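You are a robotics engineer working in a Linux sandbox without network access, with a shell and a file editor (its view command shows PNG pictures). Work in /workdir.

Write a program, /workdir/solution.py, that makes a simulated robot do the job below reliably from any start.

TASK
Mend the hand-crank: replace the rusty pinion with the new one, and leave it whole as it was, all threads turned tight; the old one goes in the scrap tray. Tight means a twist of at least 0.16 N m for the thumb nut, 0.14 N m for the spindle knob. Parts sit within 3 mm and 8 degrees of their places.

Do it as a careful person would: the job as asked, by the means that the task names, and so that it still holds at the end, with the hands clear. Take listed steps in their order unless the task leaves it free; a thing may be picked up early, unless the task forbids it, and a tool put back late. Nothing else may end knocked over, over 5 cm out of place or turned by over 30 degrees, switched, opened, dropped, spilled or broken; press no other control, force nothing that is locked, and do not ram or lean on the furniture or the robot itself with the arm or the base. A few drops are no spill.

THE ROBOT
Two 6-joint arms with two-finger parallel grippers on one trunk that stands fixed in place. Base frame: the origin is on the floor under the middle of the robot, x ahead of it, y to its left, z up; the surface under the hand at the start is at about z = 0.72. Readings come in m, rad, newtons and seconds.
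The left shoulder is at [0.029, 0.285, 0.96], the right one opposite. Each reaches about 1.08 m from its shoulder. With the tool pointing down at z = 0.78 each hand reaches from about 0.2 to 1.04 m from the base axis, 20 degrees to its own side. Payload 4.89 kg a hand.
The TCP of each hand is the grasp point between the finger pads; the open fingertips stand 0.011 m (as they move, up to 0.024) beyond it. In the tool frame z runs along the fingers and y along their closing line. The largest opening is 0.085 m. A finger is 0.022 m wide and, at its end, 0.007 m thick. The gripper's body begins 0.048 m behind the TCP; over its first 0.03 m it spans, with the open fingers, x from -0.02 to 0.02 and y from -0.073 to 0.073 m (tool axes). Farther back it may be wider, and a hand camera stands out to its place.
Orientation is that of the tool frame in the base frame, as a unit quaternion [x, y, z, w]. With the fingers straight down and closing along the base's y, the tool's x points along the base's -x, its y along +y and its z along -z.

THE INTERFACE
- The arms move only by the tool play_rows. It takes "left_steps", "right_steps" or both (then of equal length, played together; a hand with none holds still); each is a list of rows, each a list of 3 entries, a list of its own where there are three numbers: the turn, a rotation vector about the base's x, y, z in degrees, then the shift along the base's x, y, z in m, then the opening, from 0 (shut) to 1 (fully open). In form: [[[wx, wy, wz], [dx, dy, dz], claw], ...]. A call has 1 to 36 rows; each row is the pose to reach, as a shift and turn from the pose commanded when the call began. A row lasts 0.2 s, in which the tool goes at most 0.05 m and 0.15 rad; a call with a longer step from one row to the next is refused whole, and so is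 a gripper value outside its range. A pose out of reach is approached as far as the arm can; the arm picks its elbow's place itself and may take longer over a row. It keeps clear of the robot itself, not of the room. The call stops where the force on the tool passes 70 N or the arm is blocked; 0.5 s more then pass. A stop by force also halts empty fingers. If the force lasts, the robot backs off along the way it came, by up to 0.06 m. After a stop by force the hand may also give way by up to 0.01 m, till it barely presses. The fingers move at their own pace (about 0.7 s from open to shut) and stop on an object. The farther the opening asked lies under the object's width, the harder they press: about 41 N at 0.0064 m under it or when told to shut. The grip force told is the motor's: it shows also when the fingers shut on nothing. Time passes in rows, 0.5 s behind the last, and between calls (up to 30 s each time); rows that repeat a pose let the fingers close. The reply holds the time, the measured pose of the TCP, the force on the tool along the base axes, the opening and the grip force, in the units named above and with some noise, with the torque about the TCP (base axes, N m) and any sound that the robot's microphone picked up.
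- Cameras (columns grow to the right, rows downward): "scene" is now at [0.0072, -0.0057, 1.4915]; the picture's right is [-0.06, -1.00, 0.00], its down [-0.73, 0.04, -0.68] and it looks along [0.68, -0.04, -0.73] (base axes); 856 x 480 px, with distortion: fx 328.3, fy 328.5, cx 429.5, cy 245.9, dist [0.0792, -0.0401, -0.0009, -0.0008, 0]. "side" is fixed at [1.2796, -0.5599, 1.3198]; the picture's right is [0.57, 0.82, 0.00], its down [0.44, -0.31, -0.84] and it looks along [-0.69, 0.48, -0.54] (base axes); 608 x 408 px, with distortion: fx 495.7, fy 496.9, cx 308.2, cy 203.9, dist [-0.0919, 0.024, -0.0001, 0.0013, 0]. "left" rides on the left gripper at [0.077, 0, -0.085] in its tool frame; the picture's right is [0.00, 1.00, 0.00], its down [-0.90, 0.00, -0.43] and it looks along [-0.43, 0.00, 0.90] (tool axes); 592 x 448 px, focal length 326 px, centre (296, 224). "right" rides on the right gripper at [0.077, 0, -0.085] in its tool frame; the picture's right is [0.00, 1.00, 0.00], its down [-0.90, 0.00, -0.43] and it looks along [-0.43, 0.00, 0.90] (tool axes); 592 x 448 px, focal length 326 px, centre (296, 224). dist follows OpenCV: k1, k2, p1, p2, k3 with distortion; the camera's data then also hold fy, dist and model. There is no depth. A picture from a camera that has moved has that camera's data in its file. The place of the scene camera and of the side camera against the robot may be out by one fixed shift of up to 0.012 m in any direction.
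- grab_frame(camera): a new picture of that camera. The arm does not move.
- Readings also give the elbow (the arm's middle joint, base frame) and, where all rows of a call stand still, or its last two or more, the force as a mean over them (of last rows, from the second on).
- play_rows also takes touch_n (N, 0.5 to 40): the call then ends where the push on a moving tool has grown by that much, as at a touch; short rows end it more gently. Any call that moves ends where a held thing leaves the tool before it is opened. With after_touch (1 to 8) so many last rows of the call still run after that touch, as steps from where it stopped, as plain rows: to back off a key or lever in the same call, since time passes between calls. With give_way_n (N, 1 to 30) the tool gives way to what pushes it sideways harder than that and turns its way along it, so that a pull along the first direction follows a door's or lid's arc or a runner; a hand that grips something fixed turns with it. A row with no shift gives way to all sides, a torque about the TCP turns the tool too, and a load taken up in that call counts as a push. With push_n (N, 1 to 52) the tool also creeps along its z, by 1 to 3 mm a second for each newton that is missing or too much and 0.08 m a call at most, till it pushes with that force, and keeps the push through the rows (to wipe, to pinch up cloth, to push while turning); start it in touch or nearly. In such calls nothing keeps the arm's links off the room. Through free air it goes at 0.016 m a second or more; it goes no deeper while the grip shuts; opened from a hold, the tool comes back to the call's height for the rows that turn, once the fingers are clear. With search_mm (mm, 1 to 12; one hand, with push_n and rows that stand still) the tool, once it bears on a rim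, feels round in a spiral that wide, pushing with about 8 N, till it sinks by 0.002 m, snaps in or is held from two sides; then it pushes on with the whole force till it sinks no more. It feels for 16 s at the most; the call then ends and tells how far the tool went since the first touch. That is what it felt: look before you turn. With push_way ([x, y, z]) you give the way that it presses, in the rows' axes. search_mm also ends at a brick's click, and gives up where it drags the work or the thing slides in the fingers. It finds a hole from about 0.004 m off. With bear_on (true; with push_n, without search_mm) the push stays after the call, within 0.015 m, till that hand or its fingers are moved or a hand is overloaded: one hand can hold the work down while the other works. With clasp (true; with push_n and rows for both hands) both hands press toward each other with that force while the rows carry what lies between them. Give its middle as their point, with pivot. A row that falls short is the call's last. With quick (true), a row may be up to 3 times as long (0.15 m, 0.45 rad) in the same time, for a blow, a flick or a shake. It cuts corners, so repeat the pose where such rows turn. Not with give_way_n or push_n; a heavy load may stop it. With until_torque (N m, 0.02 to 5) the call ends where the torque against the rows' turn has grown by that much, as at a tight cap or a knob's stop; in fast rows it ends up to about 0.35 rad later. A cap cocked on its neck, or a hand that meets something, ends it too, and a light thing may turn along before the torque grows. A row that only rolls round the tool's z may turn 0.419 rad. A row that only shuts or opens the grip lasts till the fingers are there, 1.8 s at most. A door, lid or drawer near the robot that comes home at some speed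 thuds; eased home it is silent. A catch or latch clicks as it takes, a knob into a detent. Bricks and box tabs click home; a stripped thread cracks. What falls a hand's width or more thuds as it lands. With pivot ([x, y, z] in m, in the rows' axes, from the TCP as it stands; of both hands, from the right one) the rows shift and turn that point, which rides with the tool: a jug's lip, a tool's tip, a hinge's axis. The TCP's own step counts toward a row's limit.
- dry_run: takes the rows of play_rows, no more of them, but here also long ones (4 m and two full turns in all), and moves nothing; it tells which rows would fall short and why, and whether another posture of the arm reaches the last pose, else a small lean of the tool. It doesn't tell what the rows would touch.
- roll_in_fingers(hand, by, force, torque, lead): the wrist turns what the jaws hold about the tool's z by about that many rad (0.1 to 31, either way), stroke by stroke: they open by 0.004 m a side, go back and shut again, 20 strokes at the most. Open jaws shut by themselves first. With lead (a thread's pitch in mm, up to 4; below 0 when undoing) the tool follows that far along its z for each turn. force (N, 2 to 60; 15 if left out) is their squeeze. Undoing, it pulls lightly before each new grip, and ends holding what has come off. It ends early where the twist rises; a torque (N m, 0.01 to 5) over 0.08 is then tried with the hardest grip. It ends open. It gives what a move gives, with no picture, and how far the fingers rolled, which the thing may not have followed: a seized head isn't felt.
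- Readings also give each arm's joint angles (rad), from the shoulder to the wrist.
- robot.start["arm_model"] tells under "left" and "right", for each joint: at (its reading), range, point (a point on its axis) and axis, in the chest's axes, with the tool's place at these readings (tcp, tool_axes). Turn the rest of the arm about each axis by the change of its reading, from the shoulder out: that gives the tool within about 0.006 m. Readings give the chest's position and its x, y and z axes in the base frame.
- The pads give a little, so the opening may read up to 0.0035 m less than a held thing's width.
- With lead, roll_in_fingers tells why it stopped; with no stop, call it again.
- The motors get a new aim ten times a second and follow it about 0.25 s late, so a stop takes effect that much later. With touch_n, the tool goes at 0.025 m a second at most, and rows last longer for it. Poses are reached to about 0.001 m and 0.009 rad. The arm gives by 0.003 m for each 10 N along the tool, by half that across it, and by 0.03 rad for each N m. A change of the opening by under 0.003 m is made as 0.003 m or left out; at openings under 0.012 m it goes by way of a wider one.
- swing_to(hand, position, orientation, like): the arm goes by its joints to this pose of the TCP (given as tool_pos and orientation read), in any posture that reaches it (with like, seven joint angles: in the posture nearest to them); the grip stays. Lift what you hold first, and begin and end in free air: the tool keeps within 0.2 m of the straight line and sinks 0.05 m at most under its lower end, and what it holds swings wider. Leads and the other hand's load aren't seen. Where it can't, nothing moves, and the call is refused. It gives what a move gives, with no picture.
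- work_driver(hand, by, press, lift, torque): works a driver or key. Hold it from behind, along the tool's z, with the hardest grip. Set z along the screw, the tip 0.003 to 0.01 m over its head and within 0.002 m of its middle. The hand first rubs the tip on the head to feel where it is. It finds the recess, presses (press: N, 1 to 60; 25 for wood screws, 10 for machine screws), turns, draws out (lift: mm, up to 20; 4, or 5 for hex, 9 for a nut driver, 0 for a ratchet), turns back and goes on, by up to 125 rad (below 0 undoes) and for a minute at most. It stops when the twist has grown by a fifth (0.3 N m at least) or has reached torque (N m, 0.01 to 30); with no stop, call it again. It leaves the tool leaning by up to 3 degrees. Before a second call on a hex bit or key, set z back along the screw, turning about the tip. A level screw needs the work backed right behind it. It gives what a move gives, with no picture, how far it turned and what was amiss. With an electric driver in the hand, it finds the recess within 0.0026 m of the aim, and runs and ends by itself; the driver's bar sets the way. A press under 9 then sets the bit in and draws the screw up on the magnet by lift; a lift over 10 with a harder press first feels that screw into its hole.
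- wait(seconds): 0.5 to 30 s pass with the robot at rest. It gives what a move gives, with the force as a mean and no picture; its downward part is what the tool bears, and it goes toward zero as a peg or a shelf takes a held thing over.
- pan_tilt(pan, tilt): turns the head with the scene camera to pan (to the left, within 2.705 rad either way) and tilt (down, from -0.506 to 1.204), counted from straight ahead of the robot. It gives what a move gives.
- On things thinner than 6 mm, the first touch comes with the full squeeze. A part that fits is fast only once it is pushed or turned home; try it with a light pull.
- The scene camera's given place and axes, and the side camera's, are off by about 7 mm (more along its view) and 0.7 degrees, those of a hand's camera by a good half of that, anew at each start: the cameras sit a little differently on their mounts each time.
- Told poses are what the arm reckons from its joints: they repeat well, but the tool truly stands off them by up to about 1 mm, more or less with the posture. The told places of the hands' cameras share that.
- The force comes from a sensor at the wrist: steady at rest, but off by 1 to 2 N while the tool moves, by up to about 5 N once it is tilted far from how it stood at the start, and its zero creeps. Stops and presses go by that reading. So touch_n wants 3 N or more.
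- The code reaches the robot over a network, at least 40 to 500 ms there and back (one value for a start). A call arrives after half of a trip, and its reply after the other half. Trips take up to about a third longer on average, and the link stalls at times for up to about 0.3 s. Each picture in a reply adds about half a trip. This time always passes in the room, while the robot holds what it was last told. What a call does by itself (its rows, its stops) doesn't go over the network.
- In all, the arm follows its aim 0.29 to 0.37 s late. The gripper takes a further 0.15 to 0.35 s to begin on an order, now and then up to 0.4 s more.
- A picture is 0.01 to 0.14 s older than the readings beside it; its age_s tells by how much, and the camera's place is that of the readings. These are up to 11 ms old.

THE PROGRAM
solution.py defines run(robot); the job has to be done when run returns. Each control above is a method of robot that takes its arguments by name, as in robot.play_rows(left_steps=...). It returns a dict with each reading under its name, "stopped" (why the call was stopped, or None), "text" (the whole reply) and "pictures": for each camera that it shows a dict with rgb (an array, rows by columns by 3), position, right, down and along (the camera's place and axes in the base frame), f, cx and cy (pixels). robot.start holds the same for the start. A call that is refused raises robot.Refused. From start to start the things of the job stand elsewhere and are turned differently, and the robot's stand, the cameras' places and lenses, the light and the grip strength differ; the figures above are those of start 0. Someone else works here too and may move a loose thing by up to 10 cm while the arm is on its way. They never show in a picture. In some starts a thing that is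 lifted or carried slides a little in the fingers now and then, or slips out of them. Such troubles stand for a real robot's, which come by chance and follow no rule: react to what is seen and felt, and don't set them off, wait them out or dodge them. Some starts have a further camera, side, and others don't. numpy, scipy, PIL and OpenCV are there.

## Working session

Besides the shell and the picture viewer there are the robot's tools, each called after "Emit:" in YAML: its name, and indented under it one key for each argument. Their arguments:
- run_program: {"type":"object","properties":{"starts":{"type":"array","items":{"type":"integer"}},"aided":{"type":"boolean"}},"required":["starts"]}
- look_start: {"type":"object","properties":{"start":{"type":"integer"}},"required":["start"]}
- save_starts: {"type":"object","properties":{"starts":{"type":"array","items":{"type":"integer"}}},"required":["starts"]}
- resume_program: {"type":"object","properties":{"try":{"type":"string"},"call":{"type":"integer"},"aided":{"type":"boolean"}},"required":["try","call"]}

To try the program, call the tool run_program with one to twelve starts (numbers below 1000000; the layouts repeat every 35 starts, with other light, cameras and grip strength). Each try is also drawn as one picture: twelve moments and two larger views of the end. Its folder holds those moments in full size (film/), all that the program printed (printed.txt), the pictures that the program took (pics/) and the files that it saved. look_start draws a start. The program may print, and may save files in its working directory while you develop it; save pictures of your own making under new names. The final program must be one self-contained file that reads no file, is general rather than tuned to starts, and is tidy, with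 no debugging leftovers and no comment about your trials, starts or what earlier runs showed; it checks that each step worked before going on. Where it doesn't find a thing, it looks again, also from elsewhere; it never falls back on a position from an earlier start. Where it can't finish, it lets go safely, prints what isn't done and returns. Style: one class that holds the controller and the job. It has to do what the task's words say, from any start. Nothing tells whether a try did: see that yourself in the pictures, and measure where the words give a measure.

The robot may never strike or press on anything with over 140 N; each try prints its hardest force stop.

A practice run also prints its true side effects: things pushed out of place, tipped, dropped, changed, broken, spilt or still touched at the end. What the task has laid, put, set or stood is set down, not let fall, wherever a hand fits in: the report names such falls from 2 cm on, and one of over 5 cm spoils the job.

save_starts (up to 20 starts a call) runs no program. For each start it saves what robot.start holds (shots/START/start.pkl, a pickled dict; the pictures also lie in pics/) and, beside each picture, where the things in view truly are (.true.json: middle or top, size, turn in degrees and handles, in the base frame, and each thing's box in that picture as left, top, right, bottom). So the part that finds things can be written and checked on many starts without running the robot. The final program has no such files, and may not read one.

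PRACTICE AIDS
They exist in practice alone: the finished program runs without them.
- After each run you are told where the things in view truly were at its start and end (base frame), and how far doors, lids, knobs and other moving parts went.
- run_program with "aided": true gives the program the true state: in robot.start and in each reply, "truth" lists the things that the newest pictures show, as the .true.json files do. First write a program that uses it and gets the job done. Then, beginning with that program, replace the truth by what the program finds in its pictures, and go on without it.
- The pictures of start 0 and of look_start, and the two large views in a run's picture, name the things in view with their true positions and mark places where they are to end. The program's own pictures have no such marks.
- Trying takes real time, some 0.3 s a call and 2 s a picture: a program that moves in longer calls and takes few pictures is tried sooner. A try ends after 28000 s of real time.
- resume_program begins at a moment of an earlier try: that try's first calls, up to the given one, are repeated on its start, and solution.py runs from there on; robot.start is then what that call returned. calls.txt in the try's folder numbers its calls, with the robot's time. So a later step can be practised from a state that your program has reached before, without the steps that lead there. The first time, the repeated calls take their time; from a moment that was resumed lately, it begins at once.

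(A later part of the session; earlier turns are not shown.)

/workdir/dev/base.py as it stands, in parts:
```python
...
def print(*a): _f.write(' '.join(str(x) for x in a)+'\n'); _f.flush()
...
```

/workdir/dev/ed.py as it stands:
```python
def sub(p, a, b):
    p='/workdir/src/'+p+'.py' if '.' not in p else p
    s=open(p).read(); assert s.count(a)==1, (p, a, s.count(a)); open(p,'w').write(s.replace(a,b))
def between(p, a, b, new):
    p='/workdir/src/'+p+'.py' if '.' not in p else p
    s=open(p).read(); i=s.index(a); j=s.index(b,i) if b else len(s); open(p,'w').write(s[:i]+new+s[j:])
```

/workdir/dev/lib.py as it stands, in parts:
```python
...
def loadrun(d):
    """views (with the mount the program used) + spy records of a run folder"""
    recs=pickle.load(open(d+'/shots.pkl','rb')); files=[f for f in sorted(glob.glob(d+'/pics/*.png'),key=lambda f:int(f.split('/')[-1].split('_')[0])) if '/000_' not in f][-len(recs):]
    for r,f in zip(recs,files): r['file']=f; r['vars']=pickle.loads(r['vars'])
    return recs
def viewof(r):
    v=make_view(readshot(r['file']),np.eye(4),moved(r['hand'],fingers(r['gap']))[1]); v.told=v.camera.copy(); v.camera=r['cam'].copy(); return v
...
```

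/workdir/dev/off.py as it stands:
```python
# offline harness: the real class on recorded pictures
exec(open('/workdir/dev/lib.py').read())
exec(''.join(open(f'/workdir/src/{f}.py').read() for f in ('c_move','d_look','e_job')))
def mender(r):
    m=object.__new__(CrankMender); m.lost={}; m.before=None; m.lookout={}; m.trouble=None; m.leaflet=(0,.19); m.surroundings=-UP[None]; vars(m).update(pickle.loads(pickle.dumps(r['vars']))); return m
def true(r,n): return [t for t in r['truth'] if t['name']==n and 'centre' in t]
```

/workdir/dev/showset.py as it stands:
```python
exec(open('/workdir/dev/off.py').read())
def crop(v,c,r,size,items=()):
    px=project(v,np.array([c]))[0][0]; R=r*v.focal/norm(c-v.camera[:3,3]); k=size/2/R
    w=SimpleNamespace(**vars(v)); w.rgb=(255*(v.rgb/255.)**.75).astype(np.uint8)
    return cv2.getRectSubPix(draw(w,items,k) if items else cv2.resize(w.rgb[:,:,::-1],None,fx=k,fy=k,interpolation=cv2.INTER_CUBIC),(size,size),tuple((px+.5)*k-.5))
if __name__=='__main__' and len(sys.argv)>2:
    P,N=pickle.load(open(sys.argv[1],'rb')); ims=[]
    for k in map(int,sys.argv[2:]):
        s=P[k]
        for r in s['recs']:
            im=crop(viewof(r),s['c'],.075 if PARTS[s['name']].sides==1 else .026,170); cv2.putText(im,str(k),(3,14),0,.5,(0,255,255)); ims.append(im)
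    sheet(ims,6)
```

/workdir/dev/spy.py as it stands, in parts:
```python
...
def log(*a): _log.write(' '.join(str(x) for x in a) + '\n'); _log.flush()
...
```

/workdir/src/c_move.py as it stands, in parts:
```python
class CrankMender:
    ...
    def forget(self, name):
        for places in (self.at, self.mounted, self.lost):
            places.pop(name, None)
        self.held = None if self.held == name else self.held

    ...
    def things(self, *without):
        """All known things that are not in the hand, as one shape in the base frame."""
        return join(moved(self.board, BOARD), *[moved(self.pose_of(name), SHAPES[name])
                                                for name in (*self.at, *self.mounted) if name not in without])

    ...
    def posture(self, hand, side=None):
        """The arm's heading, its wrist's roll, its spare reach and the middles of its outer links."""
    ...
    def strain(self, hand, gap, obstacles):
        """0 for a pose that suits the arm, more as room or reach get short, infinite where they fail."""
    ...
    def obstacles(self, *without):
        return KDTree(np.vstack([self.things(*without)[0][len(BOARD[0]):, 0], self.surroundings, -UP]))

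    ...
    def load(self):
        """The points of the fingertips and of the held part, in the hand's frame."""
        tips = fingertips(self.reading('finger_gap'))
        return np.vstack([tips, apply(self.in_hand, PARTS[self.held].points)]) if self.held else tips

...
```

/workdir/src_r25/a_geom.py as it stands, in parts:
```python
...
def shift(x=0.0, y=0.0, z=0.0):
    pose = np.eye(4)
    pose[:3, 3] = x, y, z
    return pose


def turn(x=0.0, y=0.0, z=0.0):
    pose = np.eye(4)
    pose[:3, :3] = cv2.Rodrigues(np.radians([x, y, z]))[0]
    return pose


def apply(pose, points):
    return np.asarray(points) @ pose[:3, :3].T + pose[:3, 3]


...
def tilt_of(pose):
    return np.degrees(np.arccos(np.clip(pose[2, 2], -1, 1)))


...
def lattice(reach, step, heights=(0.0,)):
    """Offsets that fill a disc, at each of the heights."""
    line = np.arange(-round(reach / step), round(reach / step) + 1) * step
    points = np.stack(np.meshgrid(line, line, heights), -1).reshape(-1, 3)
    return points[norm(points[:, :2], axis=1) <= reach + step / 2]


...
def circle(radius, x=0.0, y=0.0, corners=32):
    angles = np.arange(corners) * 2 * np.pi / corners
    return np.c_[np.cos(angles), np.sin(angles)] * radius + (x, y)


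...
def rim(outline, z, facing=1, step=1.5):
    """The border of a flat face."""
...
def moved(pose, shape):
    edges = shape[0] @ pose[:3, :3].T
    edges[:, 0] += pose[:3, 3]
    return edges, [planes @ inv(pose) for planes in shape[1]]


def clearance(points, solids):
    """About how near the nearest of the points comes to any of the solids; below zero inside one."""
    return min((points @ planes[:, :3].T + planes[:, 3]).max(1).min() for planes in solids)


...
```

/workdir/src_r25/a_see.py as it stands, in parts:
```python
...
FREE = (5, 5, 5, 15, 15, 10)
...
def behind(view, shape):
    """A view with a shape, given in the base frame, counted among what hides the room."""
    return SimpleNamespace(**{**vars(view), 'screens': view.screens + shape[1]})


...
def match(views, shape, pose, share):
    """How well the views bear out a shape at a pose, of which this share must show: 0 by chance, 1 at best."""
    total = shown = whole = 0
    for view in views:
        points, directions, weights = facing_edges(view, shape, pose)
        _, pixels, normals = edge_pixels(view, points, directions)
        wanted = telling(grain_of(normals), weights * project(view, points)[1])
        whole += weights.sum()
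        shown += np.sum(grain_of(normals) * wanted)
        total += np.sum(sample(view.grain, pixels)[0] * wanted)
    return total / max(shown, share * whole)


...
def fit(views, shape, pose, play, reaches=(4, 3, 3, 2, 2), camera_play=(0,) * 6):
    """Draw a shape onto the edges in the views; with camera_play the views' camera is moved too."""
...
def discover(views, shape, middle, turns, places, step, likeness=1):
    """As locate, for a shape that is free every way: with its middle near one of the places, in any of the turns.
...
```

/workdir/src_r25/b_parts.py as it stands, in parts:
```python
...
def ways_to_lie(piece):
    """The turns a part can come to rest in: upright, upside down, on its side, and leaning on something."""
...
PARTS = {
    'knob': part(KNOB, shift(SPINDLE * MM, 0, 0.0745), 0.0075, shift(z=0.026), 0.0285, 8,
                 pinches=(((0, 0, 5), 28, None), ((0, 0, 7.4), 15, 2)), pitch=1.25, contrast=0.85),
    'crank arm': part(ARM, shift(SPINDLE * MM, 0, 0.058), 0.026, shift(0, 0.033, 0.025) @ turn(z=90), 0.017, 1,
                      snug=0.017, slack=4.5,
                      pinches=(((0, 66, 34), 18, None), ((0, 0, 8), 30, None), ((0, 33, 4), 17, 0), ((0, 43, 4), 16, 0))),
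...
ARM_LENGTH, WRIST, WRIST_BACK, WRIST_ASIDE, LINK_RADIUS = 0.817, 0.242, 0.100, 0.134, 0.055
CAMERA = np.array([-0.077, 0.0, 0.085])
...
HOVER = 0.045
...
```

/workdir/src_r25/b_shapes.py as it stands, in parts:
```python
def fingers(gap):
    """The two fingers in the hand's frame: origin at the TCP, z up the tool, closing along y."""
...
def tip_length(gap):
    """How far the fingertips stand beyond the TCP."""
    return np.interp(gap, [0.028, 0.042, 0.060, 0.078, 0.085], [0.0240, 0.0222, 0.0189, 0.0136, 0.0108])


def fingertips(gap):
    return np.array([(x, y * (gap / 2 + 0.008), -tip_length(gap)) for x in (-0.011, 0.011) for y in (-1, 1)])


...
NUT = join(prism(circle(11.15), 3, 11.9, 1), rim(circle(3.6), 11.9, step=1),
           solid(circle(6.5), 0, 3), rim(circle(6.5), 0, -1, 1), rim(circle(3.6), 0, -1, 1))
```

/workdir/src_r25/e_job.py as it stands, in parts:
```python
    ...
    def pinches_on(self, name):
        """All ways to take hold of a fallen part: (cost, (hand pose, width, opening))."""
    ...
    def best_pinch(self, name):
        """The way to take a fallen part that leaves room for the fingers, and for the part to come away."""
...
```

View /workdir/m0.png

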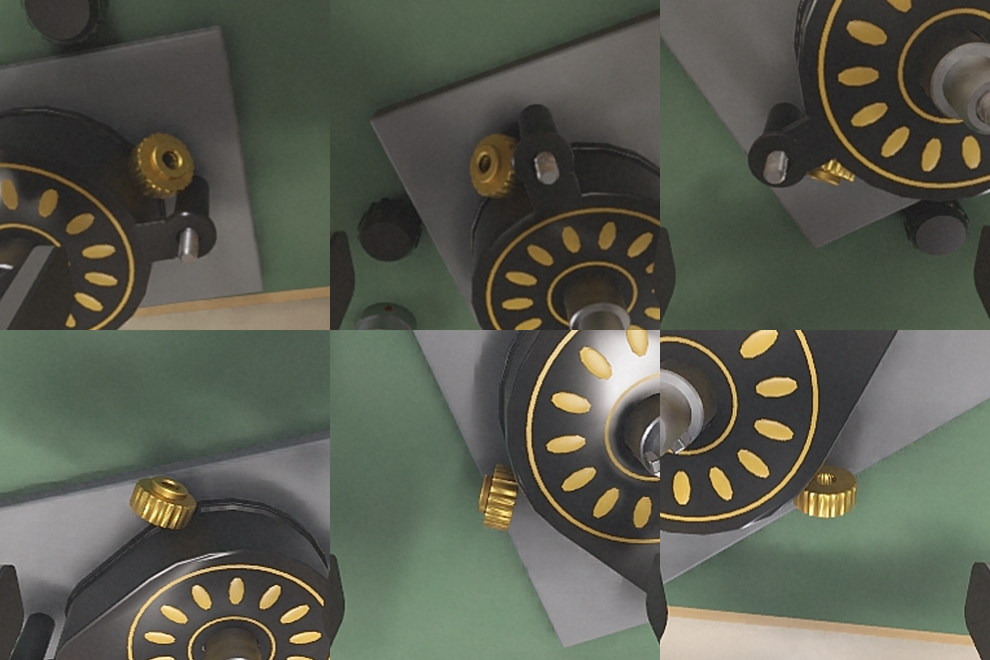

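```bash
cd /workdir && cat > /tmp/slips.py <<'E'
import glob,re
for f in sorted(glob.glob('/workdir/data/r*/*/log.txt')):
    L=open(f).read().split('\n'); step=''
    for i,l in enumerate(L):
        if l.startswith('STEP'): step=l[5:]
        if 'left the tool' in l:
            t=int(re.search(r't(\d+)',l)[1]); j=max(k for k in range(i) if 'set_gap<hold' in L[k] or 'hold' in L[k].split('(')[0] and L[k].startswith('  t')); t0=int(re.search(r't(\d+)',L[j])[1])
            calls=sum(x.startswith('  t') for x in L[j+1:i+1])
            p0=[float(x) for x in re.search(r'\(([-\d. ]+) y',L[j])[1].split()]; p=[float(x) for x in re.search(r'\(([-\d. ]+) y',l)[1].split()]
            lost=next((x[x.index('LOST'):] for x in L[i:i+14] if 'LOST' in x),'')
            print(f[14:-8],step,'|',l.split()[2],'dt',t-t0,'calls',calls,'moved %d up %d'%(((p[0]-p0[0])**2+(p[1]-p0[1])**2)**.5,p[2]-p0[2]),re.sub(r'LOST [a-z ]+|0\.\d+, -?0\.\d+, ','',lost))
E
python3 /tmp/slips.py; ls data/r*/ | grep -c "^[0-9]"
```

```text
r20/1 put_on cover | travel<set_down dt 74 calls 36 moved 198 up 92 [0.783] tilt39
r20/11 put_on cover | travel<set_down dt 78 calls 40 moved 184 up 96 [0.785] tilt41
r20/3 put_on cover | travel<set_down dt 76 calls 38 moved 13 up 19 [0.748] tilt172
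r20/5 put_on cover | travel<set_down dt 75 calls 40 moved 190 up 100 [0.782] tilt39
r21/2 _trial | take_from_crank<take dt 5 calls 2 moved 1 up 49 [0.758] tilt0
r21/8 take_off front nut | travel<set_down dt 10 calls 5 moved 214 up 1 [0.733] tilt0; [0.738] tilt90
r22/45 scrap rusty pinion | travel<scrap dt 5 calls 3 moved 0 up 71 
r22/48 put_on front nut | travel<insert dt 7 calls 3 moved 64 up 95 [0.733] tilt0; [0.733] tilt0
r22/67 put_on rear nut | travel<insert dt 7 calls 3 moved 45 up 76 [0.733] tilt180; [0.778] tilt0
r23/47 take_off crank arm | travel<set_down dt 9 calls 5 moved 146 up 5 [0.749] tilt0
r24/66 take_off cover | take_from_crank<take dt 3 calls 2 moved 0 up 29 [0.758] tilt0
r24/69 put_on front nut | travel<_slippy dt 3 calls 2 moved 0 up 57 [0.733] tilt0; [0.744] tilt180
r24/69 put_on rear nut | travel<_slippy dt 6 calls 2 moved 0 up 83 [0.733] tilt180; [0.778] tilt0
r24/69 put_on crank arm | travel<_slippy dt 6 calls 2 moved 0 up 81 [0.749] tilt0
r25/52 put_on crank arm | draw_out<retrieve dt 2 calls 1 moved 10 up 4 [0.74] tilt86
r25/63 put_on front nut | feel<work_home dt 15 calls 5 moved 268 up 83 [0.733] tilt0; [0.744] tilt180
r25/83 put_on rear nut | travel<_slippy dt 5 calls 2 moved 0 up 93 [0.733] tilt180; [0.778] tilt0
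r25/85 take_off front nut | travel<_slippy dt 8 calls 3 moved 154 up 39 [0.733] tilt0; [0.738] tilt90
r25/85 put_on rear nut | travel<_slippy dt 7 calls 3 moved 108 up 82 [0.751] tilt122; [0.778] tilt0
80
```

```bash
cd /workdir && cat dev/mkset.py dev/t_find.py; ls -la data/*.pkl; cat keep.sh
```

```text
import sys; DIRS=sys.argv[2:]; OUT=sys.argv[1]; sys.argv=sys.argv[:1]
exec(open('/workdir/dev/episodes.py').read())
S=[]
for d in DIRS:
    R=loadrun(d); L=open(d+'/log.txt').read().split('\n'); pics=[]; name=None; cur=None
    for l in L:
        if l.startswith('STEP'): w=l.split(None,2); name=w[2] if len(w)>2 else 'cover' if 'trial' in l else 'new pinion'
        if 'PIC' in l:
            i=int(l.split()[1]); pics=(pics if cur is None else [])+[i] if 'look_round' in l else []; cur=None
        if 'locate inspect' in l:
            g=re.search(r'\((\S+) (\S+) (\S+) y(\S+) t(\S+)\) q=(\S+)',l); x=list(map(float,g.groups()))
            if cur is None:
                pics=pics[-3:]; t=next((t for t in (lost_truth(R[i],name) for i in pics) if t),None)
                cur=dict(d=d,name=name,pics=pics,truth=t,res=[],recs=[{k:v for k,v in R[i].items() if k!='truth'} for i in pics]); S.append(cur)
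            cur['res'].append(x)
for s in S:
    big=PARTS[s['name']].sides==1; s['at']=np.array(s['res'][0][:3])*MM+PARTS[s['name']].middle*(0,0,1)
    if big: s['at']=apply(shift(*np.array(s['res'][0][:3])*MM)@turn(z=s['res'][0][3]),PARTS[s['name']].middle)
    s['pos']=bool(s['truth']) and norm(s['at'][:2]-s['truth']['centre'][:2])<(.05 if big else .02) and abs(s['at'][2]-s['truth']['centre'][2])<(.05 if big else .025)
P=[];N=[]
for s in S:
    Q=P if s['pos'] else N; c=np.array(s['truth']['centre']) if s['pos'] else s['at']; s['c']=c
    if not any(o['d']==s['d'] and o['name']==s['name'] and norm(o['c']-c)<(.004 if s['pos'] else .02) for o in Q): Q.append(s)
pickle.dump((P,N),open(OUT,'wb')); print(len(P),len(N))
for k,s in enumerate(P): print(k,s['d'].split('/')[-1],s['name'].split()[-1],s['pics'][0],len(s['pics']),'t%d'%s['truth']['tilt'],' '.join('%d:%.2f'%(x[4],x[5]) for x in s['res']),end=' | ' if k%2==0 else '\n')
import os; os.environ['OPENBLAS_NUM_THREADS']='1'
import sys; A=sys.argv[1:]; sys.argv=sys.argv[:1]
exec(open('/workdir/dev/showset.py').read()); cv2.setNumThreads(1)
P,N=pickle.load(open(A[0],'rb'))
def one(k):
    s=P[k] if k>=0 else N[-k]; rng=np.random.default_rng(abs(k)); m=mender(s['recs'][0]); piece=PARTS[s['name']]; big=piece.sides==1
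    V=[viewof(r) for r in s['recs']]; m.look_round=lambda *a:V
    c=s['c']+np.r_[rng.uniform(-1,1,2)*(.02 if big else .005),0]; low=max(m.felt,c[2]-rng.uniform(.01,.04) if big else c[2]-rng.uniform(.004,.012))
    line=lattice(0,1,np.arange(20 if big else 6)*.003)+(*c[:2],low); res=[]
    def spy(*a):
        r=_d(*a); res.append(r); return r
    global discover; discover=spy; t=time.time(); p,q=m.inspect(s['name'],line); discover=_d
    txt=' '.join('%d:%.2f/%.0f'%(tilt_of(a),b,(apply(a,piece.points)[:,2].min()-m.felt)*1e4) for a,b in res if b>.3).replace('0.','.')
    if p is not None:
        pts=apply(p,(piece.points+piece.middle)/2); L=np.vstack([sample(v.lab,project(v,pts)[0])[0] for v in V]); L0=np.median([np.median(v.lab[...,0][greenness(v.lab)>.15]) for v in V])
        txt='=%.2f L%.0f/%.0f ab%.0f,%.0f '%(q,np.median(L[:,0]),L0,*L.mean(0)[1:])+txt
    if k<0: return k,q,'%d %s %s'%(k,s['name'].split()[-1 if 'rusty' not in s['name'] else 0],txt),p
    mid=np.array({'crank arm':(0,.0295,.022),'cover':(.013,0,.0145)}.get(s['name'],piece.middle))
    e=norm(apply(p,mid)-s['c'])*1000 if p is not None else 99; bad=p is None or e>3 or abs(tilt_of(p)-s['truth']['tilt'])>6
    return k,q,'%s%d %s t%d e%.1f %s %.0fs'%('BAD '*bool(bad),k,s['name'].split()[-1 if 'rusty' not in s['name'] else 0],s['truth']['tilt'],e,txt,time.time()-t),p
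_d=discover
import multiprocessing as mp
ks=eval(A[1]); out=mp.Pool(2).map(one,ks,1); pickle.dump(out,open('/tmp/out.pkl','wb'))
for i,o in enumerate([o for o in out if o[0]>=0 or o[1]>.3]): print(o[2],end=' | ' if i%2==0 else '\n')
if len(A)>2:
    ims=[]
    for k,q,t,p in out:
        s=P[k] if k>=0 else N[-k]
        for r in s['recs']:
            im=crop(viewof(r),s['c'],.06 if PARTS[s['name']].sides==1 else .022,200,[(SHAPES[s['name']],p)] if p is not None else []); cv2.putText(im,'%d %.2f'%(k,q),(3,14),0,.5,(0,255,255)); ims.append(im)
    sheet(ims,6)
-rw-r--r-- 1 agent agent 25554651 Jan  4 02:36 data/set21.pkl
-rw-r--r-- 1 agent agent 26882148 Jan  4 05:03 data/set22.pkl
#!/bin/bash
# keep.sh NNN : copy a batch's logs and pictures to data/rNNN
for r in runs/$1_start*; do s=${r##*start}; d=data/r$((10#$1))/$s; mkdir -p $d; cp -r $r/pics $r/shots.pkl $r/log.txt $r/calls.txt $d/ 2>/dev/null; done; du -sh data | cut -f1; date
```

```bash
cd /workdir && python3 dev/mkset.py data/set25.pkl data/r21/* data/r22/* data/r23/* data/r24/* data/r25/* > /tmp/set25.txt; head -1 /tmp/set25.txt; tr '|' '\n' < /tmp/set25.txt | grep -E " (nut|knob) " | sed 's/0\././g' | paste - - 
```

```text
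238 304
 1 10 knob 55 3 t0 3:.36 171:.32 3:.36	2 10 nut 151 3 t0 1:.82 178:.53 1:.82 
 9 13 knob 53 3 t0 2:.45 178:.36 3:.46	10 13 nut 103 3 t0 0:.91 179:.61 0:.91 
16 14 knob 50 3 t0 1:.64 174:.56 2:.65 	 17 14 knob 54 3 t0 1:.68 176:.52 1:.69
18 14 knob 60 3 t90 6:.32 88:.46 31:.34 	 19 14 knob 82 3 t0 0:.68 178:.52 1:.67
20 14 nut 89 3 t0 0:.92 179:.61 0:.92 	24 16 knob 45 3 t0 1:.39 176:.30 2:.42 
 25 16 nut 73 3 t0 1:.84 178:.52 1:.84	 29 19 knob 45 3 t0 1:.45 179:.36 1:.45
30 19 nut 85 3 t0 0:.89 179:.57 0:.90 	 35 2 knob 52 3 t0 1:.41 176:.32 4:.40
36 2 nut 74 3 t180 0:.80 179:.71 1:.80 	42 5 knob 45 3 t0 0:.43 177:.33 2:.43 
 43 5 nut 64 3 t0 0:.87 179:.55 0:.87	 51 7 knob 44 3 t0 2:.43 178:.38 4:.44
52 7 nut 66 3 t0 0:.88 178:.59 0:.88 	58 8 nut 26 3 t90 7:.34 174:.29 20:.37 
 59 8 nut 100 3 t0 0:.87 179:.58 0:.87	60 8 knob 130 3 t0 1:.42 113:.43 4:.42 
 61 8 knob 140 3 t90 2:.26 89:.42 18:.30	62 8 nut 158 3 t0 0:.87 179:.59 1:.88 
 67 9 knob 50 3 t0 1:.55 178:.42 1:.54	68 9 nut 72 3 t0 0:.88 179:.59 0:.88 
82 51 nut 67 3 t0 0:.89 179:.58 111:.50 0:.89 	88 58 nut 75 3 t0 1:.89 178:.60 117:.51 1:.89 
94 40 knob 32 3 t180 3:.38 175:.50 122:.36 35:.39 	 95 40 knob 37 3 t90 19:.33 175:.32 89:.63 7:.33
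96 40 knob 42 3 t0 1:.52 177:.42 67:.43 1:.53 	100 41 knob 20 3 t0 1:.61 170:.44 68:.46 1:.62 
 103 41 nut 42 3 t0 0:.82 178:.55 112:.43 0:.82	108 46 nut 32 3 t0 1:.85 178:.54 89:.50 1:.85 
 111 46 knob 90 3 t0 1:.53 178:.42 64:.41 1:.53	 113 50 knob 20 3 t0 2:.57 165:.47 68:.46 2:.58
132 64 knob 118 3 t0 0:.61 172:.49 66:.47 0:.61 	138 65 knob 98 3 t47 7:.25 170:.34 80:.29 48:.38 
 139 65 knob 119 3 t0 2:.61 165:.47 67:.46 2:.61	 141 66 nut 28 3 t180 1:.85 179:.79 69:.54 0:.85
142 66 nut 33 3 t90 11:.35 153:.35 90:.74 11:.35 	 143 66 nut 38 3 t0 1:.90 178:.62 76:.50 1:.90
 153 69 nut 82 3 t180 1:.80 178:.79 90:.48 1:.80	154 69 nut 98 3 t180 1:.82 179:.79 73:.51 1:.82 
 155 69 nut 104 3 t0 1:.85 177:.57 74:.51 1:.86	156 69 nut 116 3 t180 1:.80 178:.79 88:.48 1:.80 
 157 69 nut 122 3 t90 26:.35 156:.33 89:.69 25:.37	158 69 nut 128 3 t0 1:.87 177:.59 75:.49 1:.87 
162 36 nut 31 3 t0 0:.90 179:.60 70:.50 0:.90 	 165 50 knob 20 3 t0 1:.58 169:.48 68:.46 1:.59
 183 63 nut 87 3 t180 1:.86 179:.82 91:.51 0:.86	 191 68 nut 124 3 t0 0:.90 179:.57 75:.52 0:.90
192 68 nut 152 3 t0 0:.89 178:.60 76:.49 0:.89 	 193 68 nut 167 3 t0 0:.88 178:.58 84:.50 0:.88
 195 68 knob 194 3 t0 2:.47 177:.37 65:.36 2:.48	198 70 nut 31 3 t85 13:.30 164:.30 85:.71 25:.31 
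210 73 knob 20 3 t180 10:.30 176:.43 80:.29 20:.31 	 211 73 knob 34 3 t90 7:.41 173:.44 90:.54 6:.40
212 73 knob 39 3 t0 1:.59 158:.50 67:.47 2:.59 	220 83 nut 74 3 t180 0:.85 179:.77 86:.57 0:.85 
 221 83 nut 80 3 t90 3:.37 153:.32 91:.72 23:.39	222 83 nut 86 3 t0 0:.91 178:.61 87:.56 0:.91 
226 85 knob 20 3 t0 1:.47 176:.35 66:.43 1:.47 	 227 85 nut 33 3 t90 11:.31 158:.33 89:.68 33:.37
228 85 nut 38 3 t90 10:.30 159:.30 90:.71 46:.35 	 229 85 nut 43 3 t0 1:.87 178:.57 82:.46 1:.88
232 85 nut 96 3 t122 17:.31 159:.29 121:.61 55:.63 	 235 88 nut 37 3 t90 9:.36 165:.36 89:.74 30:.38
```

```bash
cd /workdir && python3 - <<'E'
exec(open('/workdir/dev/ed.py').read())
sub('a_see',"return total / max(shown, share * whole)","return total / max(shown, share * whole, 1)")
E
cat > /tmp/t_col.py <<'E'
import os; os.environ['OPENBLAS_NUM_THREADS']='1'
import sys; sys.argv=sys.argv[:1]
exec(open('/workdir/dev/showset.py').read()); cv2.setNumThreads(1)
P,N=pickle.load(open('data/set25.pkl','rb')); COL=rim(circle(6.5),0,-1,1); OVER=shift(z=.0149)@turn(y=180)
def one(k):
    s=P[k]; m=mender(s['recs'][0]); piece=PARTS[s['name']]; V=[behind(viewof(r),m.things()) for r in s['recs']]
    places=s['c']+lattice(.006,.002,(-.004,-.002,0,.002,.004))
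    pose,q=max((discover(V,NUT,piece.middle,t,places,.002) for t in ways_to_lie(piece)),key=lambda e:e[1])
    f=pose@OVER; f2=fit(V,NUT,f,FREE)
    return '%d T%d t%d %.2f own %.2f flip %.2f %.2f'%(k,s['truth']['tilt'],tilt_of(pose),q,match(V,COL,pose,.3),match(V,COL,f,.3),match(V,COL,f2,.3))
import multiprocessing as mp
out=mp.Pool(2).map(one,[k for k,s in enumerate(P) if 'nut' in s['name']],1)
for i,o in enumerate(sorted(out,key=lambda o:int(o.split()[1][1:]))): print(o.replace('0.','.'),end=' | ' if i%3<2 else '\n')
E
python3 /tmp/t_col.py
```

```text
2 T0 t1 .82 own .01 flip .02 .01 | 10 T0 t0 .91 own .22 flip .01 .00 | 20 T0 t0 .92 own .25 flip .08 .08
25 T0 t1 .84 own .13 flip .07 .08 | 30 T0 t0 .90 own .15 flip .03 .03 | 43 T0 t0 .87 own .17 flip .06 .06
52 T0 t0 .88 own .15 flip .06 .06 | 59 T0 t0 .87 own .19 flip .11 .11 | 62 T0 t0 .88 own .20 flip .09 .08
68 T0 t0 .88 own .00 flip .09 .08 | 82 T0 t0 .89 own .13 flip .05 .04 | 88 T0 t1 .89 own .14 flip .09 .08
103 T0 t0 .82 own .00 flip .08 .09 | 108 T0 t1 .85 own .15 flip .02 .02 | 143 T0 t1 .90 own .20 flip .11 .11
155 T0 t1 .86 own .20 flip .07 .08 | 158 T0 t1 .87 own .19 flip .15 .15 | 162 T0 t0 .90 own .22 flip .01 -.00
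191 T0 t0 .91 own .23 flip .03 .03 | 192 T0 t0 .89 own .19 flip .11 .10 | 193 T0 t0 .88 own .13 flip .02 .02
222 T0 t0 .92 own .16 flip .04 .03 | 229 T0 t1 .88 own .16 flip .05 .04 | 198 T85 t85 .71 own .43 flip .01 .01
58 T90 t90 .60 own .31 flip .06 .09 | 142 T90 t90 .74 own .42 flip .03 .01 | 157 T90 t89 .69 own .44 flip .07 .05
221 T90 t91 .72 own .38 flip .14 .13 | 227 T90 t89 .68 own .32 flip .09 .06 | 228 T90 t90 .71 own .42 flip .07 .02
235 T90 t89 .74 own .37 flip .18 .16 | 232 T122 t55 .63 own .02 flip .49 .45 | 36 T180 t0 .80 own .07 flip .38 .40
141 T180 t1 .85 own .08 flip .54 .54 | 153 T180 t1 .80 own .00 flip .60 .63 | 154 T180 t1 .82 own .08 flip .59 .61
156 T180 t1 .80 own .04 flip .59 .63 | 183 T180 t0 .86 own .00 flip .61 .63 | 220 T180 t0 .85 own .06 flip .47 .47
```

```bash
cd /workdir && cat > /tmp/t_why.py <<'E'
import sys,collections; A=sys.argv[1:]; sys.argv=sys.argv[:1]
exec(open('/workdir/dev/showset.py').read())
R=loadrun('data/'+A[0]); r=R[int(A[1])]; name=A[2]; m=mender(r); m.failed=[]
if len(A)>3: m.at[name]=m.at[name]@shift(z=.0149)@turn(y=180)
pose=m.at[name]; print(np.round(apply(inv(m.at['plate'])@pose,PARTS[name].middle)*1e3,1), np.round((inv(m.at['plate'])@pose)[:3,2],2), m.side)
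obstacles,(edges,solids)=m.obstacles(name),m.things(name); own=apply(pose,PARTS[name].points); out=[]
for cost,(hand,w,gap) in m.pinches_on(name):
    jaws=moved(hand,fingers(gap))[1]
    c=(clearance(own,jaws),clearance(edges[:,0],jaws),clearance(apply(hand,fingertips(gap)),solids))
    out.append((min(c),np.round(np.array(c)*1e3,1),m.strain(hand,gap,obstacles),w,gap,tilt_of(hand),cost))
out.sort(key=lambda o:-o[0])
for o in out[:10]: print(o[1],'strain %.1f w%.3f g%.3f lean %d cost %.1f'%o[2:])
E
python3 /tmp/t_why.py r25/70 34 "rear nut"; grep -n "PIC 1[01][0-9] overview" data/r25/85/log.txt | head -3 | cut -c1-200;  python3 /tmp/t_why.py r25/85 108 "rear nut" flip
```

```text
[ -0.3 -54.8  22.8] [0.55 0.83 0.08] right
[ 3.  -2.8 -0.3] strain inf w0.012 g0.018 lean 4 cost 8.1
[ 3.  -2.8 -2.4] strain inf w0.012 g0.018 lean 4 cost 8.9
[ 3.  -2.8 -0.3] strain inf w0.012 g0.018 lean 4 cost 8.1
[ 3.  -2.8 -2.4] strain inf w0.012 g0.018 lean 4 cost 8.9
[ 0.5 -2.9 -1.6] strain inf w0.023 g0.029 lean 41 cost 4.9
[ 0.5 -2.9 -1.6] strain inf w0.023 g0.029 lean 41 cost 4.9
[ 1.1 -3.1 -1.7] strain inf w0.023 g0.029 lean 56 cost 8.1
[ 1.1 -3.1 -1.7] strain inf w0.023 g0.029 lean 56 cost 8.1
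[ 0.5 -2.6 -3.1] strain inf w0.023 g0.029 lean 35 cost 5.3
[ 0.5 -2.6 -3.1] strain inf w0.023 g0.029 lean 35 cost 5.3
702:   PIC 108 overview new pinion[ 0.1  0.3 -2. ] dy0 tilt0
706:   PIC 109 overview new pinion[ 0.2  0.8 -2. ] dy0 tilt0
713:   PIC 110 overview 
[-62.3 -16.8  22.4] [-0.68 -0.52  0.52] left
[ 6.4  0.  -0.5] strain 0.9 w0.023 g0.035 lean 50 cost 1.8
[ 6.4  0.  -0.5] strain 1.0 w0.023 g0.035 lean 50 cost 1.8
[ 6.4 -1.  -0.9] strain 1.1 w0.023 g0.035 lean 40 cost 2.2
[ 6.4 -1.  -0.9] strain 1.0 w0.023 g0.035 lean 40 cost 2.2
[ 3.4  0.2 -1.8] strain 0.9 w0.023 g0.029 lean 50 cost 2.6
[ 3.4  0.2 -1.8] strain 1.0 w0.023 g0.029 lean 50 cost 2.6
[ 3.4 -0.5 -2. ] strain inf w0.023 g0.029 lean 40 cost 3.0
[ 3.4 -0.5 -2. ] strain inf w0.023 g0.029 lean 40 cost 3.0
[ 6.4 -2.8 -0.7] strain inf w0.023 g0.035 lean 29 cost 2.6
[ 6.4 -2.8 -0.7] strain inf w0.023 g0.035 lean 29 cost 2.6
```

```bash
cd /workdir && cat > dev/t_syn.py <<'E'
# feasibility of pinches for small parts pushed up against the crank
import os; os.environ['OPENBLAS_NUM_THREADS']='1'
import sys; A=sys.argv[1:]; sys.argv=sys.argv[:1]
exec(open('/workdir/dev/showset.py').read()); cv2.setNumThreads(1)
R=loadrun('data/r25/85'); name=A[0]
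def make(k):
    m=mender(R[108]); m.failed=[]; rng=np.random.default_rng(k); m.forget('rear nut'); m.forget(name); piece=PARTS[name]
    if name=='knob': m.forget('crank arm'); m.mounted['crank arm']=PARTS['crank arm'].seat; m.mounted['rear nut']=PARTS['rear nut'].seat
    if 'pinion' in name: m.forget('cover'); m.forget('front nut'); m.forget('new pinion')
    sol=m.things()[1]; plate=m.at['plate']
    while True:
        o=turn(z=rng.uniform(0,360))@turn(y=[0,180,90,90][k%4]); o=o@shift(*-piece.middle); o=shift(z=.0112-apply(o,piece.points)[:,2].min())@o
        p=np.r_[rng.uniform(-.09,.09),rng.uniform(-.058,.058),0]; ok=lambda p: clearance(apply(plate@shift(*p)@o,np.vstack([piece.points,piece.middle])),sol)>0
        if not ok(p): continue
        for _ in range(60):
            q=p+apply(turn(z=rng.uniform(-70,70)),-p/norm(p))*.001
            if ok(q): p=q
        m.at[name]=plate@shift(*p)@o; return m,p
def one(k):
    m,p=make(k); t=time.time(); o='%d (%d,%d) t%d '%(k,*p[:2]*1e3,tilt_of(m.at[name])+.5)
    try:
        h,w,g=m.best_pinch(name); c=apply(inv(h)@m.at[name],PARTS[name].middle); e,s=m.things(name)
        o+='l%d r%d w%d+%d x%d d%d c%.1f'%(tilt_of(h)+.5,tilt_of(inv(h)@m.at[name]),w*1e3+.5,(g-w)*1e3+.5,c[0]*1e3,(c[2]+tip_length(w))*1e3,1e3*min(clearance(e[:,0],moved(h,fingers(g))[1]),clearance(apply(h,fingertips(g)),s)))
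    except RuntimeError: o+='FAIL'
    return o+' %.0fs'%(time.time()-t)
import multiprocessing as mp
out=mp.Pool(2).map(one,range(int(A[1])),1); print(sum('FAIL' in o for o in out),'fail')
for i,o in enumerate(out): print(o,end=' | ' if i%3<2 else '\n')
E
python3 dev/t_syn.py "rear nut" 36
```

```text
26 fail
0 (-39,-48) t0 l0 r0 w23+12 x4 d5 c2.6 0s | 1 (48,-27) t180 FAIL 1s | 2 (-64,-19) t90 FAIL 0s
3 (-57,24) t90 FAIL 0s | 4 (1,52) t0 l10 r9 w23+12 x6 d4 c2.2 1s | 5 (-55,-34) t180 l50 r130 w23+12 x6 d2 c2.7 0s
6 (62,15) t90 FAIL 0s | 7 (46,23) t90 FAIL 0s | 8 (61,-15) t0 FAIL 1s
9 (32,36) t180 FAIL 1s | 10 (-51,36) t90 FAIL 0s | 11 (-50,40) t90 FAIL 0s
12 (48,-27) t0 FAIL 1s | 13 (45,29) t180 FAIL 1s | 14 (30,-38) t90 l10 r90 w12+12 x-4 d3 c2.2 1s
15 (41,31) t90 FAIL 0s | 16 (16,-46) t0 l10 r9 w23+12 x-3 d2 c1.5 1s | 17 (49,26) t180 FAIL 1s
18 (77,12) t90 l18 r100 w23+12 x-3 d3 c2.1 1s | 19 (52,-20) t90 FAIL 0s | 20 (56,21) t0 FAIL 1s
21 (18,44) t180 FAIL 1s | 22 (-49,-41) t90 l20 r90 w12+12 x2 d5 c1.4 1s | 23 (24,-41) t90 FAIL 0s
24 (-62,23) t0 FAIL 1s | 25 (-60,-26) t180 FAIL 1s | 26 (-44,-44) t90 FAIL 0s
27 (47,27) t90 FAIL 0s | 28 (47,27) t0 FAIL 1s | 29 (-49,-41) t180 l50 r130 w23+12 x8 d4 c1.1 0s
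30 (37,32) t90 FAIL 0s | 31 (-58,20) t90 FAIL 0s | 32 (24,40) t0 FAIL 1s
33 (-39,-47) t180 l50 r130 w23+12 x6 d2 c2.0 0s | 34 (46,-29) t90 FAIL 0s | 35 (-48,-43) t90 l0 r90 w12+6 x-5 d7 c0.8 1s
```

```bash
cd /workdir && python3 - <<'E'
import sys; sys.argv=['x','rear nut','0']
src=open('/workdir/dev/t_syn.py').read(); exec(src[:src.index('import multiprocessing')])
for k in (1,9,32,21,10,30):
    m,p=make(k); pose=m.at[name]; print(k,np.round(p*1e3), np.round((inv(m.at['plate'])@pose)[:3,2],2))
    obstacles,(edges,solids)=m.obstacles(name),m.things(name); own=apply(pose,PARTS[name].points); out=[]
    for cost,(hand,w,gap) in m.pinches_on(name):
        if gap-w>.01 and w>.02 and k<0: continue
        jaws=moved(hand,fingers(gap))[1]
        c=(clearance(own,jaws),clearance(edges[:,0],jaws),clearance(apply(hand,fingertips(gap)),solids))
        out.append((min(c),np.round(np.array(c)*1e3,1),m.strain(hand,gap,obstacles),w,gap,tilt_of(hand),cost))
    out.sort(key=lambda o:-o[0])
    for o in out[:6:2]: print('  ',o[1],'strain %.1f w%.3f g%.3f lean %d cost %.1f'%o[2:])
E
```

```text
1 [ 48. -27.   0.] [-0. -0. -1.]
   [6.4 4.1 2.7] strain inf w0.023 g0.035 lean 29 cost 7.5
   [6.4 4.7 2.7] strain inf w0.023 g0.035 lean 50 cost 6.7
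   [6.4 4.1 2.7] strain inf w0.023 g0.035 lean 40 cost 7.1
9 [33. 36.  0.] [ 0. -0. -1.]
   [6.3 1.2 1. ] strain inf w0.023 g0.035 lean 50 cost 6.7
   [6.3 1.2 0.8] strain inf w0.023 g0.035 lean 29 cost 7.5
   [6.3 1.2 0.7] strain inf w0.023 g0.035 lean 40 cost 7.1
32 [25. 41.  0.] [0. 0. 1.]
   [6.4 1.  1.4] strain inf w0.023 g0.035 lean 20 cost 2.3
   [6.4 1.  2.3] strain inf w0.023 g0.035 lean 10 cost 1.9
   [6.4 1.  0.9] strain inf w0.023 g0.035 lean 50 cost 3.5
21 [19. 44.  0.] [ 0.  0. -1.]
   [6.4 3.1 2.7] strain inf w0.023 g0.035 lean 29 cost 7.5
   [6.4 2.3 2.7] strain inf w0.023 g0.035 lean 19 cost 7.9
   [6.4 2.1 2.7] strain inf w0.023 g0.035 lean 40 cost 7.1
10 [-52.  37.   0.] [ 0.96 -0.27  0.  ]
   [ 0.6 -2.3 -1.9] strain inf w0.023 g0.029 lean 31 cost 5.9
   [ 3.6 -2.7 -2. ] strain inf w0.023 g0.035 lean 31 cost 5.2
   [ 0.4 -2.9 -0.2] strain inf w0.023 g0.029 lean 35 cost 5.5
30 [38. 32.  0.] [-0.84 -0.55  0.  ]
   [ 3.  -2.3 -0.4] strain inf w0.012 g0.018 lean 19 cost 8.0
   [ 3.  -2.8 -1.6] strain inf w0.012 g0.018 lean 10 cost 8.8
   [ 1.  -2.8 -1.3] strain inf w0.023 g0.029 lean 56 cost 8.3
```

```bash
cd /workdir && python3 - <<'E'
import sys; sys.argv=['x','rear nut','0']
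src=open('/workdir/dev/t_syn.py').read(); exec(src[:src.index('import multiprocessing')])
def why(self,hand,gap,obstacles):
        arm = self.posture(hand)
        spare = min(arm.spare, self.posture(shift(z=HOVER) @ hand).spare)
        tip = -tip_length(gap)
        finger = np.array([(-0.006, 0.004, 0.005, 0.005), (0.006, 0.004, 0.005, 0.005), (0, 0.006, 0.022, 0.011),
                           (0, 0.012, 0.055, 0.020)]) + (0, gap / 2, tip, 0)
        balls = np.vstack([finger, finger * (1, -1, 1, 1), (0, 0, 0.088, 0.04), (0, 0, 0.16, 0.045), (*CAMERA, 0.03)])
        middles = np.vstack([apply(hand, balls[:, :3]), arm.links])
        radii = np.r_[balls[:, 3], [LINK_RADIUS] * len(arm.links)]
        over_table = np.where(radii > 0.015, middles[:, 2] - self.felt, 1)
        room = np.minimum(obstacles.query(middles)[0], over_table) - radii
        return 'spare %.0f roll %.0f room %.1f ball %d'%(spare*1e3,arm.roll,room.min()*1e3,room.argmin())
for k in (1,9,32,21,28,24):
    m,p=make(k); pose=m.at[name]; print(k,np.round(p*1e3), np.round((inv(m.at['plate'])@pose)[:3,2],2))
    obstacles,(edges,solids)=m.obstacles(name),m.things(name); own=apply(pose,PARTS[name].points); out=[]
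    for cost,(hand,w,gap) in m.pinches_on(name):
        if tilt_of(hand)>21: continue
        jaws=moved(hand,fingers(gap))[1]
        c=(clearance(own,jaws),clearance(edges[:,0],jaws),clearance(apply(hand,fingertips(gap)),solids))
        out.append((min(c),np.round(np.array(c)*1e3,1),why(m,hand,gap,obstacles),w,gap,tilt_of(hand),cost))
    out.sort(key=lambda o:-o[0])
    for o in out[:3]: print('  ',o[1],'%s w%.3f g%.3f lean %d cost %.1f'%o[2:])
E
```

```text
1 [ 48. -27.   0.] [-0. -0. -1.]
   [6.4 0.5 2.7] spare -3 roll -33 room 3.1 ball 3 w0.023 g0.035 lean 19 cost 7.9
   [6.4 0.5 2.7] spare -3 roll 147 room 3.1 ball 7 w0.023 g0.035 lean 19 cost 7.9
   [ 3.4 -0.3  2. ] spare -3 roll -33 room 3.1 ball 3 w0.023 g0.029 lean 19 cost 8.6
9 [33. 36.  0.] [ 0. -0. -1.]
   [3.4 0.1 0.7] spare 128 roll 80 room -41.3 ball 14 w0.023 g0.029 lean 10 cost 9.0
   [3.4 0.1 0.7] spare 128 roll -100 room -41.3 ball 14 w0.023 g0.029 lean 10 cost 9.0
   [ 6.4 -0.  -0.1] spare 128 roll 80 room -40.8 ball 14 w0.023 g0.035 lean 10 cost 7.4
32 [25. 41.  0.] [0. 0. 1.]
   [6.4 1.  1.4] spare 133 roll 74 room -40.2 ball 15 w0.023 g0.035 lean 20 cost 2.3
   [6.4 1.  1.4] spare 133 roll -106 room -40.2 ball 15 w0.023 g0.035 lean 20 cost 2.3
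   [6.4 1.  2.3] spare 135 roll 78 room -47.6 ball 14 w0.023 g0.035 lean 10 cost 1.9
21 [19. 44.  0.] [ 0.  0. -1.]
   [6.4 2.3 2.7] spare 129 roll -112 room -41.6 ball 15 w0.023 g0.035 lean 19 cost 7.9
   [6.4 2.3 2.7] spare 129 roll 68 room -41.6 ball 15 w0.023 g0.035 lean 19 cost 7.9
   [3.4 1.9 2. ] spare 129 roll 68 room -41.6 ball 15 w0.023 g0.029 lean 19 cost 8.6
28 [48. 28.  0.] [0. 0. 1.]
   [ 6.4 -0.1  2.7] spare 81 roll 60 room -48.9 ball 15 w0.023 g0.035 lean 19 cost 2.3
   [ 6.4 -0.1  2.7] spare 81 roll -120 room -48.9 ball 15 w0.023 g0.035 lean 19 cost 2.3
   [ 3.4  2.1 -0.2] spare 107 roll 75 room -46.8 ball 15 w0.023 g0.029 lean 20 cost 3.0
24 [-62.  23.   0.] [0. 0. 1.]
   [ 3.4 -1.3 -0.9] spare 254 roll -38 room -8.6 ball 14 w0.023 g0.029 lean 10 cost 2.6
   [ 3.4 -1.3 -0.9] spare 254 roll 142 room -8.6 ball 14 w0.023 g0.029 lean 10 cost 2.6
   [ 6.4 -1.6 -0.3] spare 253 roll 143 room -9.6 ball 14 w0.023 g0.035 lean 10 cost 1.0
```

```bash
cd /workdir && python3 - <<'E'
exec(open('/workdir/dev/ed.py').read())
sub('/workdir/dev/t_syn.py',"R=loadrun('data/r25/85'); name=A[0]","R=loadrun('data/r25/'+A[2]); name=A[0]; K=int(A[3])")
sub('/workdir/dev/t_syn.py',"R[108]","R[K]")
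sub('/workdir/dev/t_syn.py',"""        h,w,g=m.best_pinch(name); c=""","""        try: h,w,g=m.best_pinch(name)
        except RuntimeError: m.side=m.other_side; o+='O '; h,w,g=m.best_pinch(name)
        c=""")
E
python3 dev/t_syn.py "rear nut" 36 70 30
```

```text
17 fail
0 (-37,-48) t0 l0 r0 w23+12 x-5 d5 c2.7 0s | 1 (49,-26) t180 l30 r150 w23+12 x0 d0 c1.3 1s | 2 (-64,-19) t90 O FAIL 1s
3 (-57,25) t90 O FAIL 1s | 4 (2,52) t0 l0 r0 w23+12 x0 d1 c0.9 0s | 5 (-55,-34) t180 l50 r130 w23+12 x-8 d4 c0.8 0s
6 (62,14) t90 O FAIL 1s | 7 (44,25) t90 O FAIL 1s | 8 (60,-15) t0 O FAIL 2s
9 (32,36) t180 l30 r150 w23+12 x0 d0 c0.9 1s | 10 (-52,36) t90 O FAIL 1s | 11 (-50,41) t90 O FAIL 1s
12 (52,-24) t0 l20 r20 w23+6 x-2 d0 c0.7 1s | 13 (46,28) t180 l30 r150 w23+12 x0 d0 c2.7 1s | 14 (29,-38) t90 l10 r90 w12+12 x-4 d3 c2.1 1s
15 (41,31) t90 O FAIL 1s | 16 (16,-45) t0 l20 r19 w23+12 x0 d1 c1.9 1s | 17 (50,26) t180 l30 r150 w23+12 x0 d0 c0.8 1s
18 (77,12) t90 l30 r60 w23+12 x1 d6 c2.1 0s | 19 (52,-19) t90 O FAIL 1s | 20 (56,21) t0 O FAIL 2s
21 (20,43) t180 l30 r150 w23+12 x0 d0 c2.6 1s | 22 (-48,-42) t90 l20 r90 w12+12 x2 d5 c1.6 1s | 23 (24,-40) t90 O FAIL 1s
24 (-63,21) t0 O FAIL 3s | 25 (-61,-25) t180 l50 r130 w23+6 x-4 d0 c1.7 1s | 26 (-43,-45) t90 O FAIL 1s
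27 (47,27) t90 O FAIL 1s | 28 (47,27) t0 l30 r29 w23+12 x2 d0 c1.4 1s | 29 (-50,-39) t180 l50 r130 w23+12 x8 d4 c1.0 0s
30 (37,32) t90 O FAIL 1s | 31 (-59,20) t90 O FAIL 1s | 32 (26,40) t0 l30 r29 w23+12 x0 d0 c0.9 1s
33 (-38,-47) t180 l50 r130 w23+12 x6 d2 c2.0 0s | 34 (45,-29) t90 O FAIL 1s | 35 (-48,-43) t90 l0 r90 w12+12 x-5 d2 c3.1 1s
```

```bash
cd /workdir && sed -n '696,760p' data/r25/63/log.txt | cut -c1-190 | grep -v "travel\|set_gap<re\|spot\|PIC" | head -40
```

```text
    locate inspect NUT (855.7 -70.5 770.2 y-2.2 t27.4) q=0.23 0.1s
    locate inspect NUT (855.3 -74.3 785.2 y-48.4 t178.8) q=0.58 0.1s
    locate inspect NUT (856.2 -65.7 785.0 y-106.6 t110.6) q=0.39 1.1s
    locate inspect NUT (858.7 -71.2 772.2 y-3.6 t36.5) q=0.69 0.9s
    locate inspect NUT (865.4 -208.2 759.1 y-4.1 t20.7) q=0.24 0.1s
    locate inspect NUT (859.6 -210.4 770.9 y95.5 t164.9) q=0.24 0.1s
    locate inspect NUT (857.3 -206.7 774.7 y-87.2 t107.5) q=0.23 1.1s
    locate inspect NUT (860.6 -220.2 758.3 y-1.0 t41.3) q=0.29 0.9s
    locate inspect NUT (826.7 -295.8 717.0 y-0.4 t19.4) q=0.09 0.1s
    locate inspect NUT (816.0 -290.7 728.8 y168.4 t147.5) q=0.10 0.1s
    locate inspect NUT (822.5 -285.2 723.7 y-104.0 t100.6) q=0.17 1.0s
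    locate inspect NUT (808.1 -297.8 724.5 y-7.3 t63.3) q=0.14 0.9s
    locate inspect NUT (724.4 -113.7 766.6 y-5.3 t24.7) q=0.27 0.1s
    locate inspect NUT (715.7 -104.7 797.9 y22.1 t168.6) q=0.19 0.1s
    locate inspect NUT (711.3 -105.3 787.4 y-10.2 t76.0) q=0.26 1.1s
    locate inspect NUT (723.6 -110.9 770.5 y9.2 t39.4) q=0.27 1.0s
    locate inspect NUT (716.3 -107.9 738.5 y-17.5 t1.6) q=0.05 0.1s
    locate inspect NUT (715.1 -107.8 755.0 y-44.6 t163.8) q=0.05 0.1s
    locate inspect NUT (730.4 -90.7 750.3 y-3.6 t107.6) q=0.20 1.1s
    locate inspect NUT (713.5 -113.1 748.7 y-8.5 t41.4) q=0.16 0.9s
```

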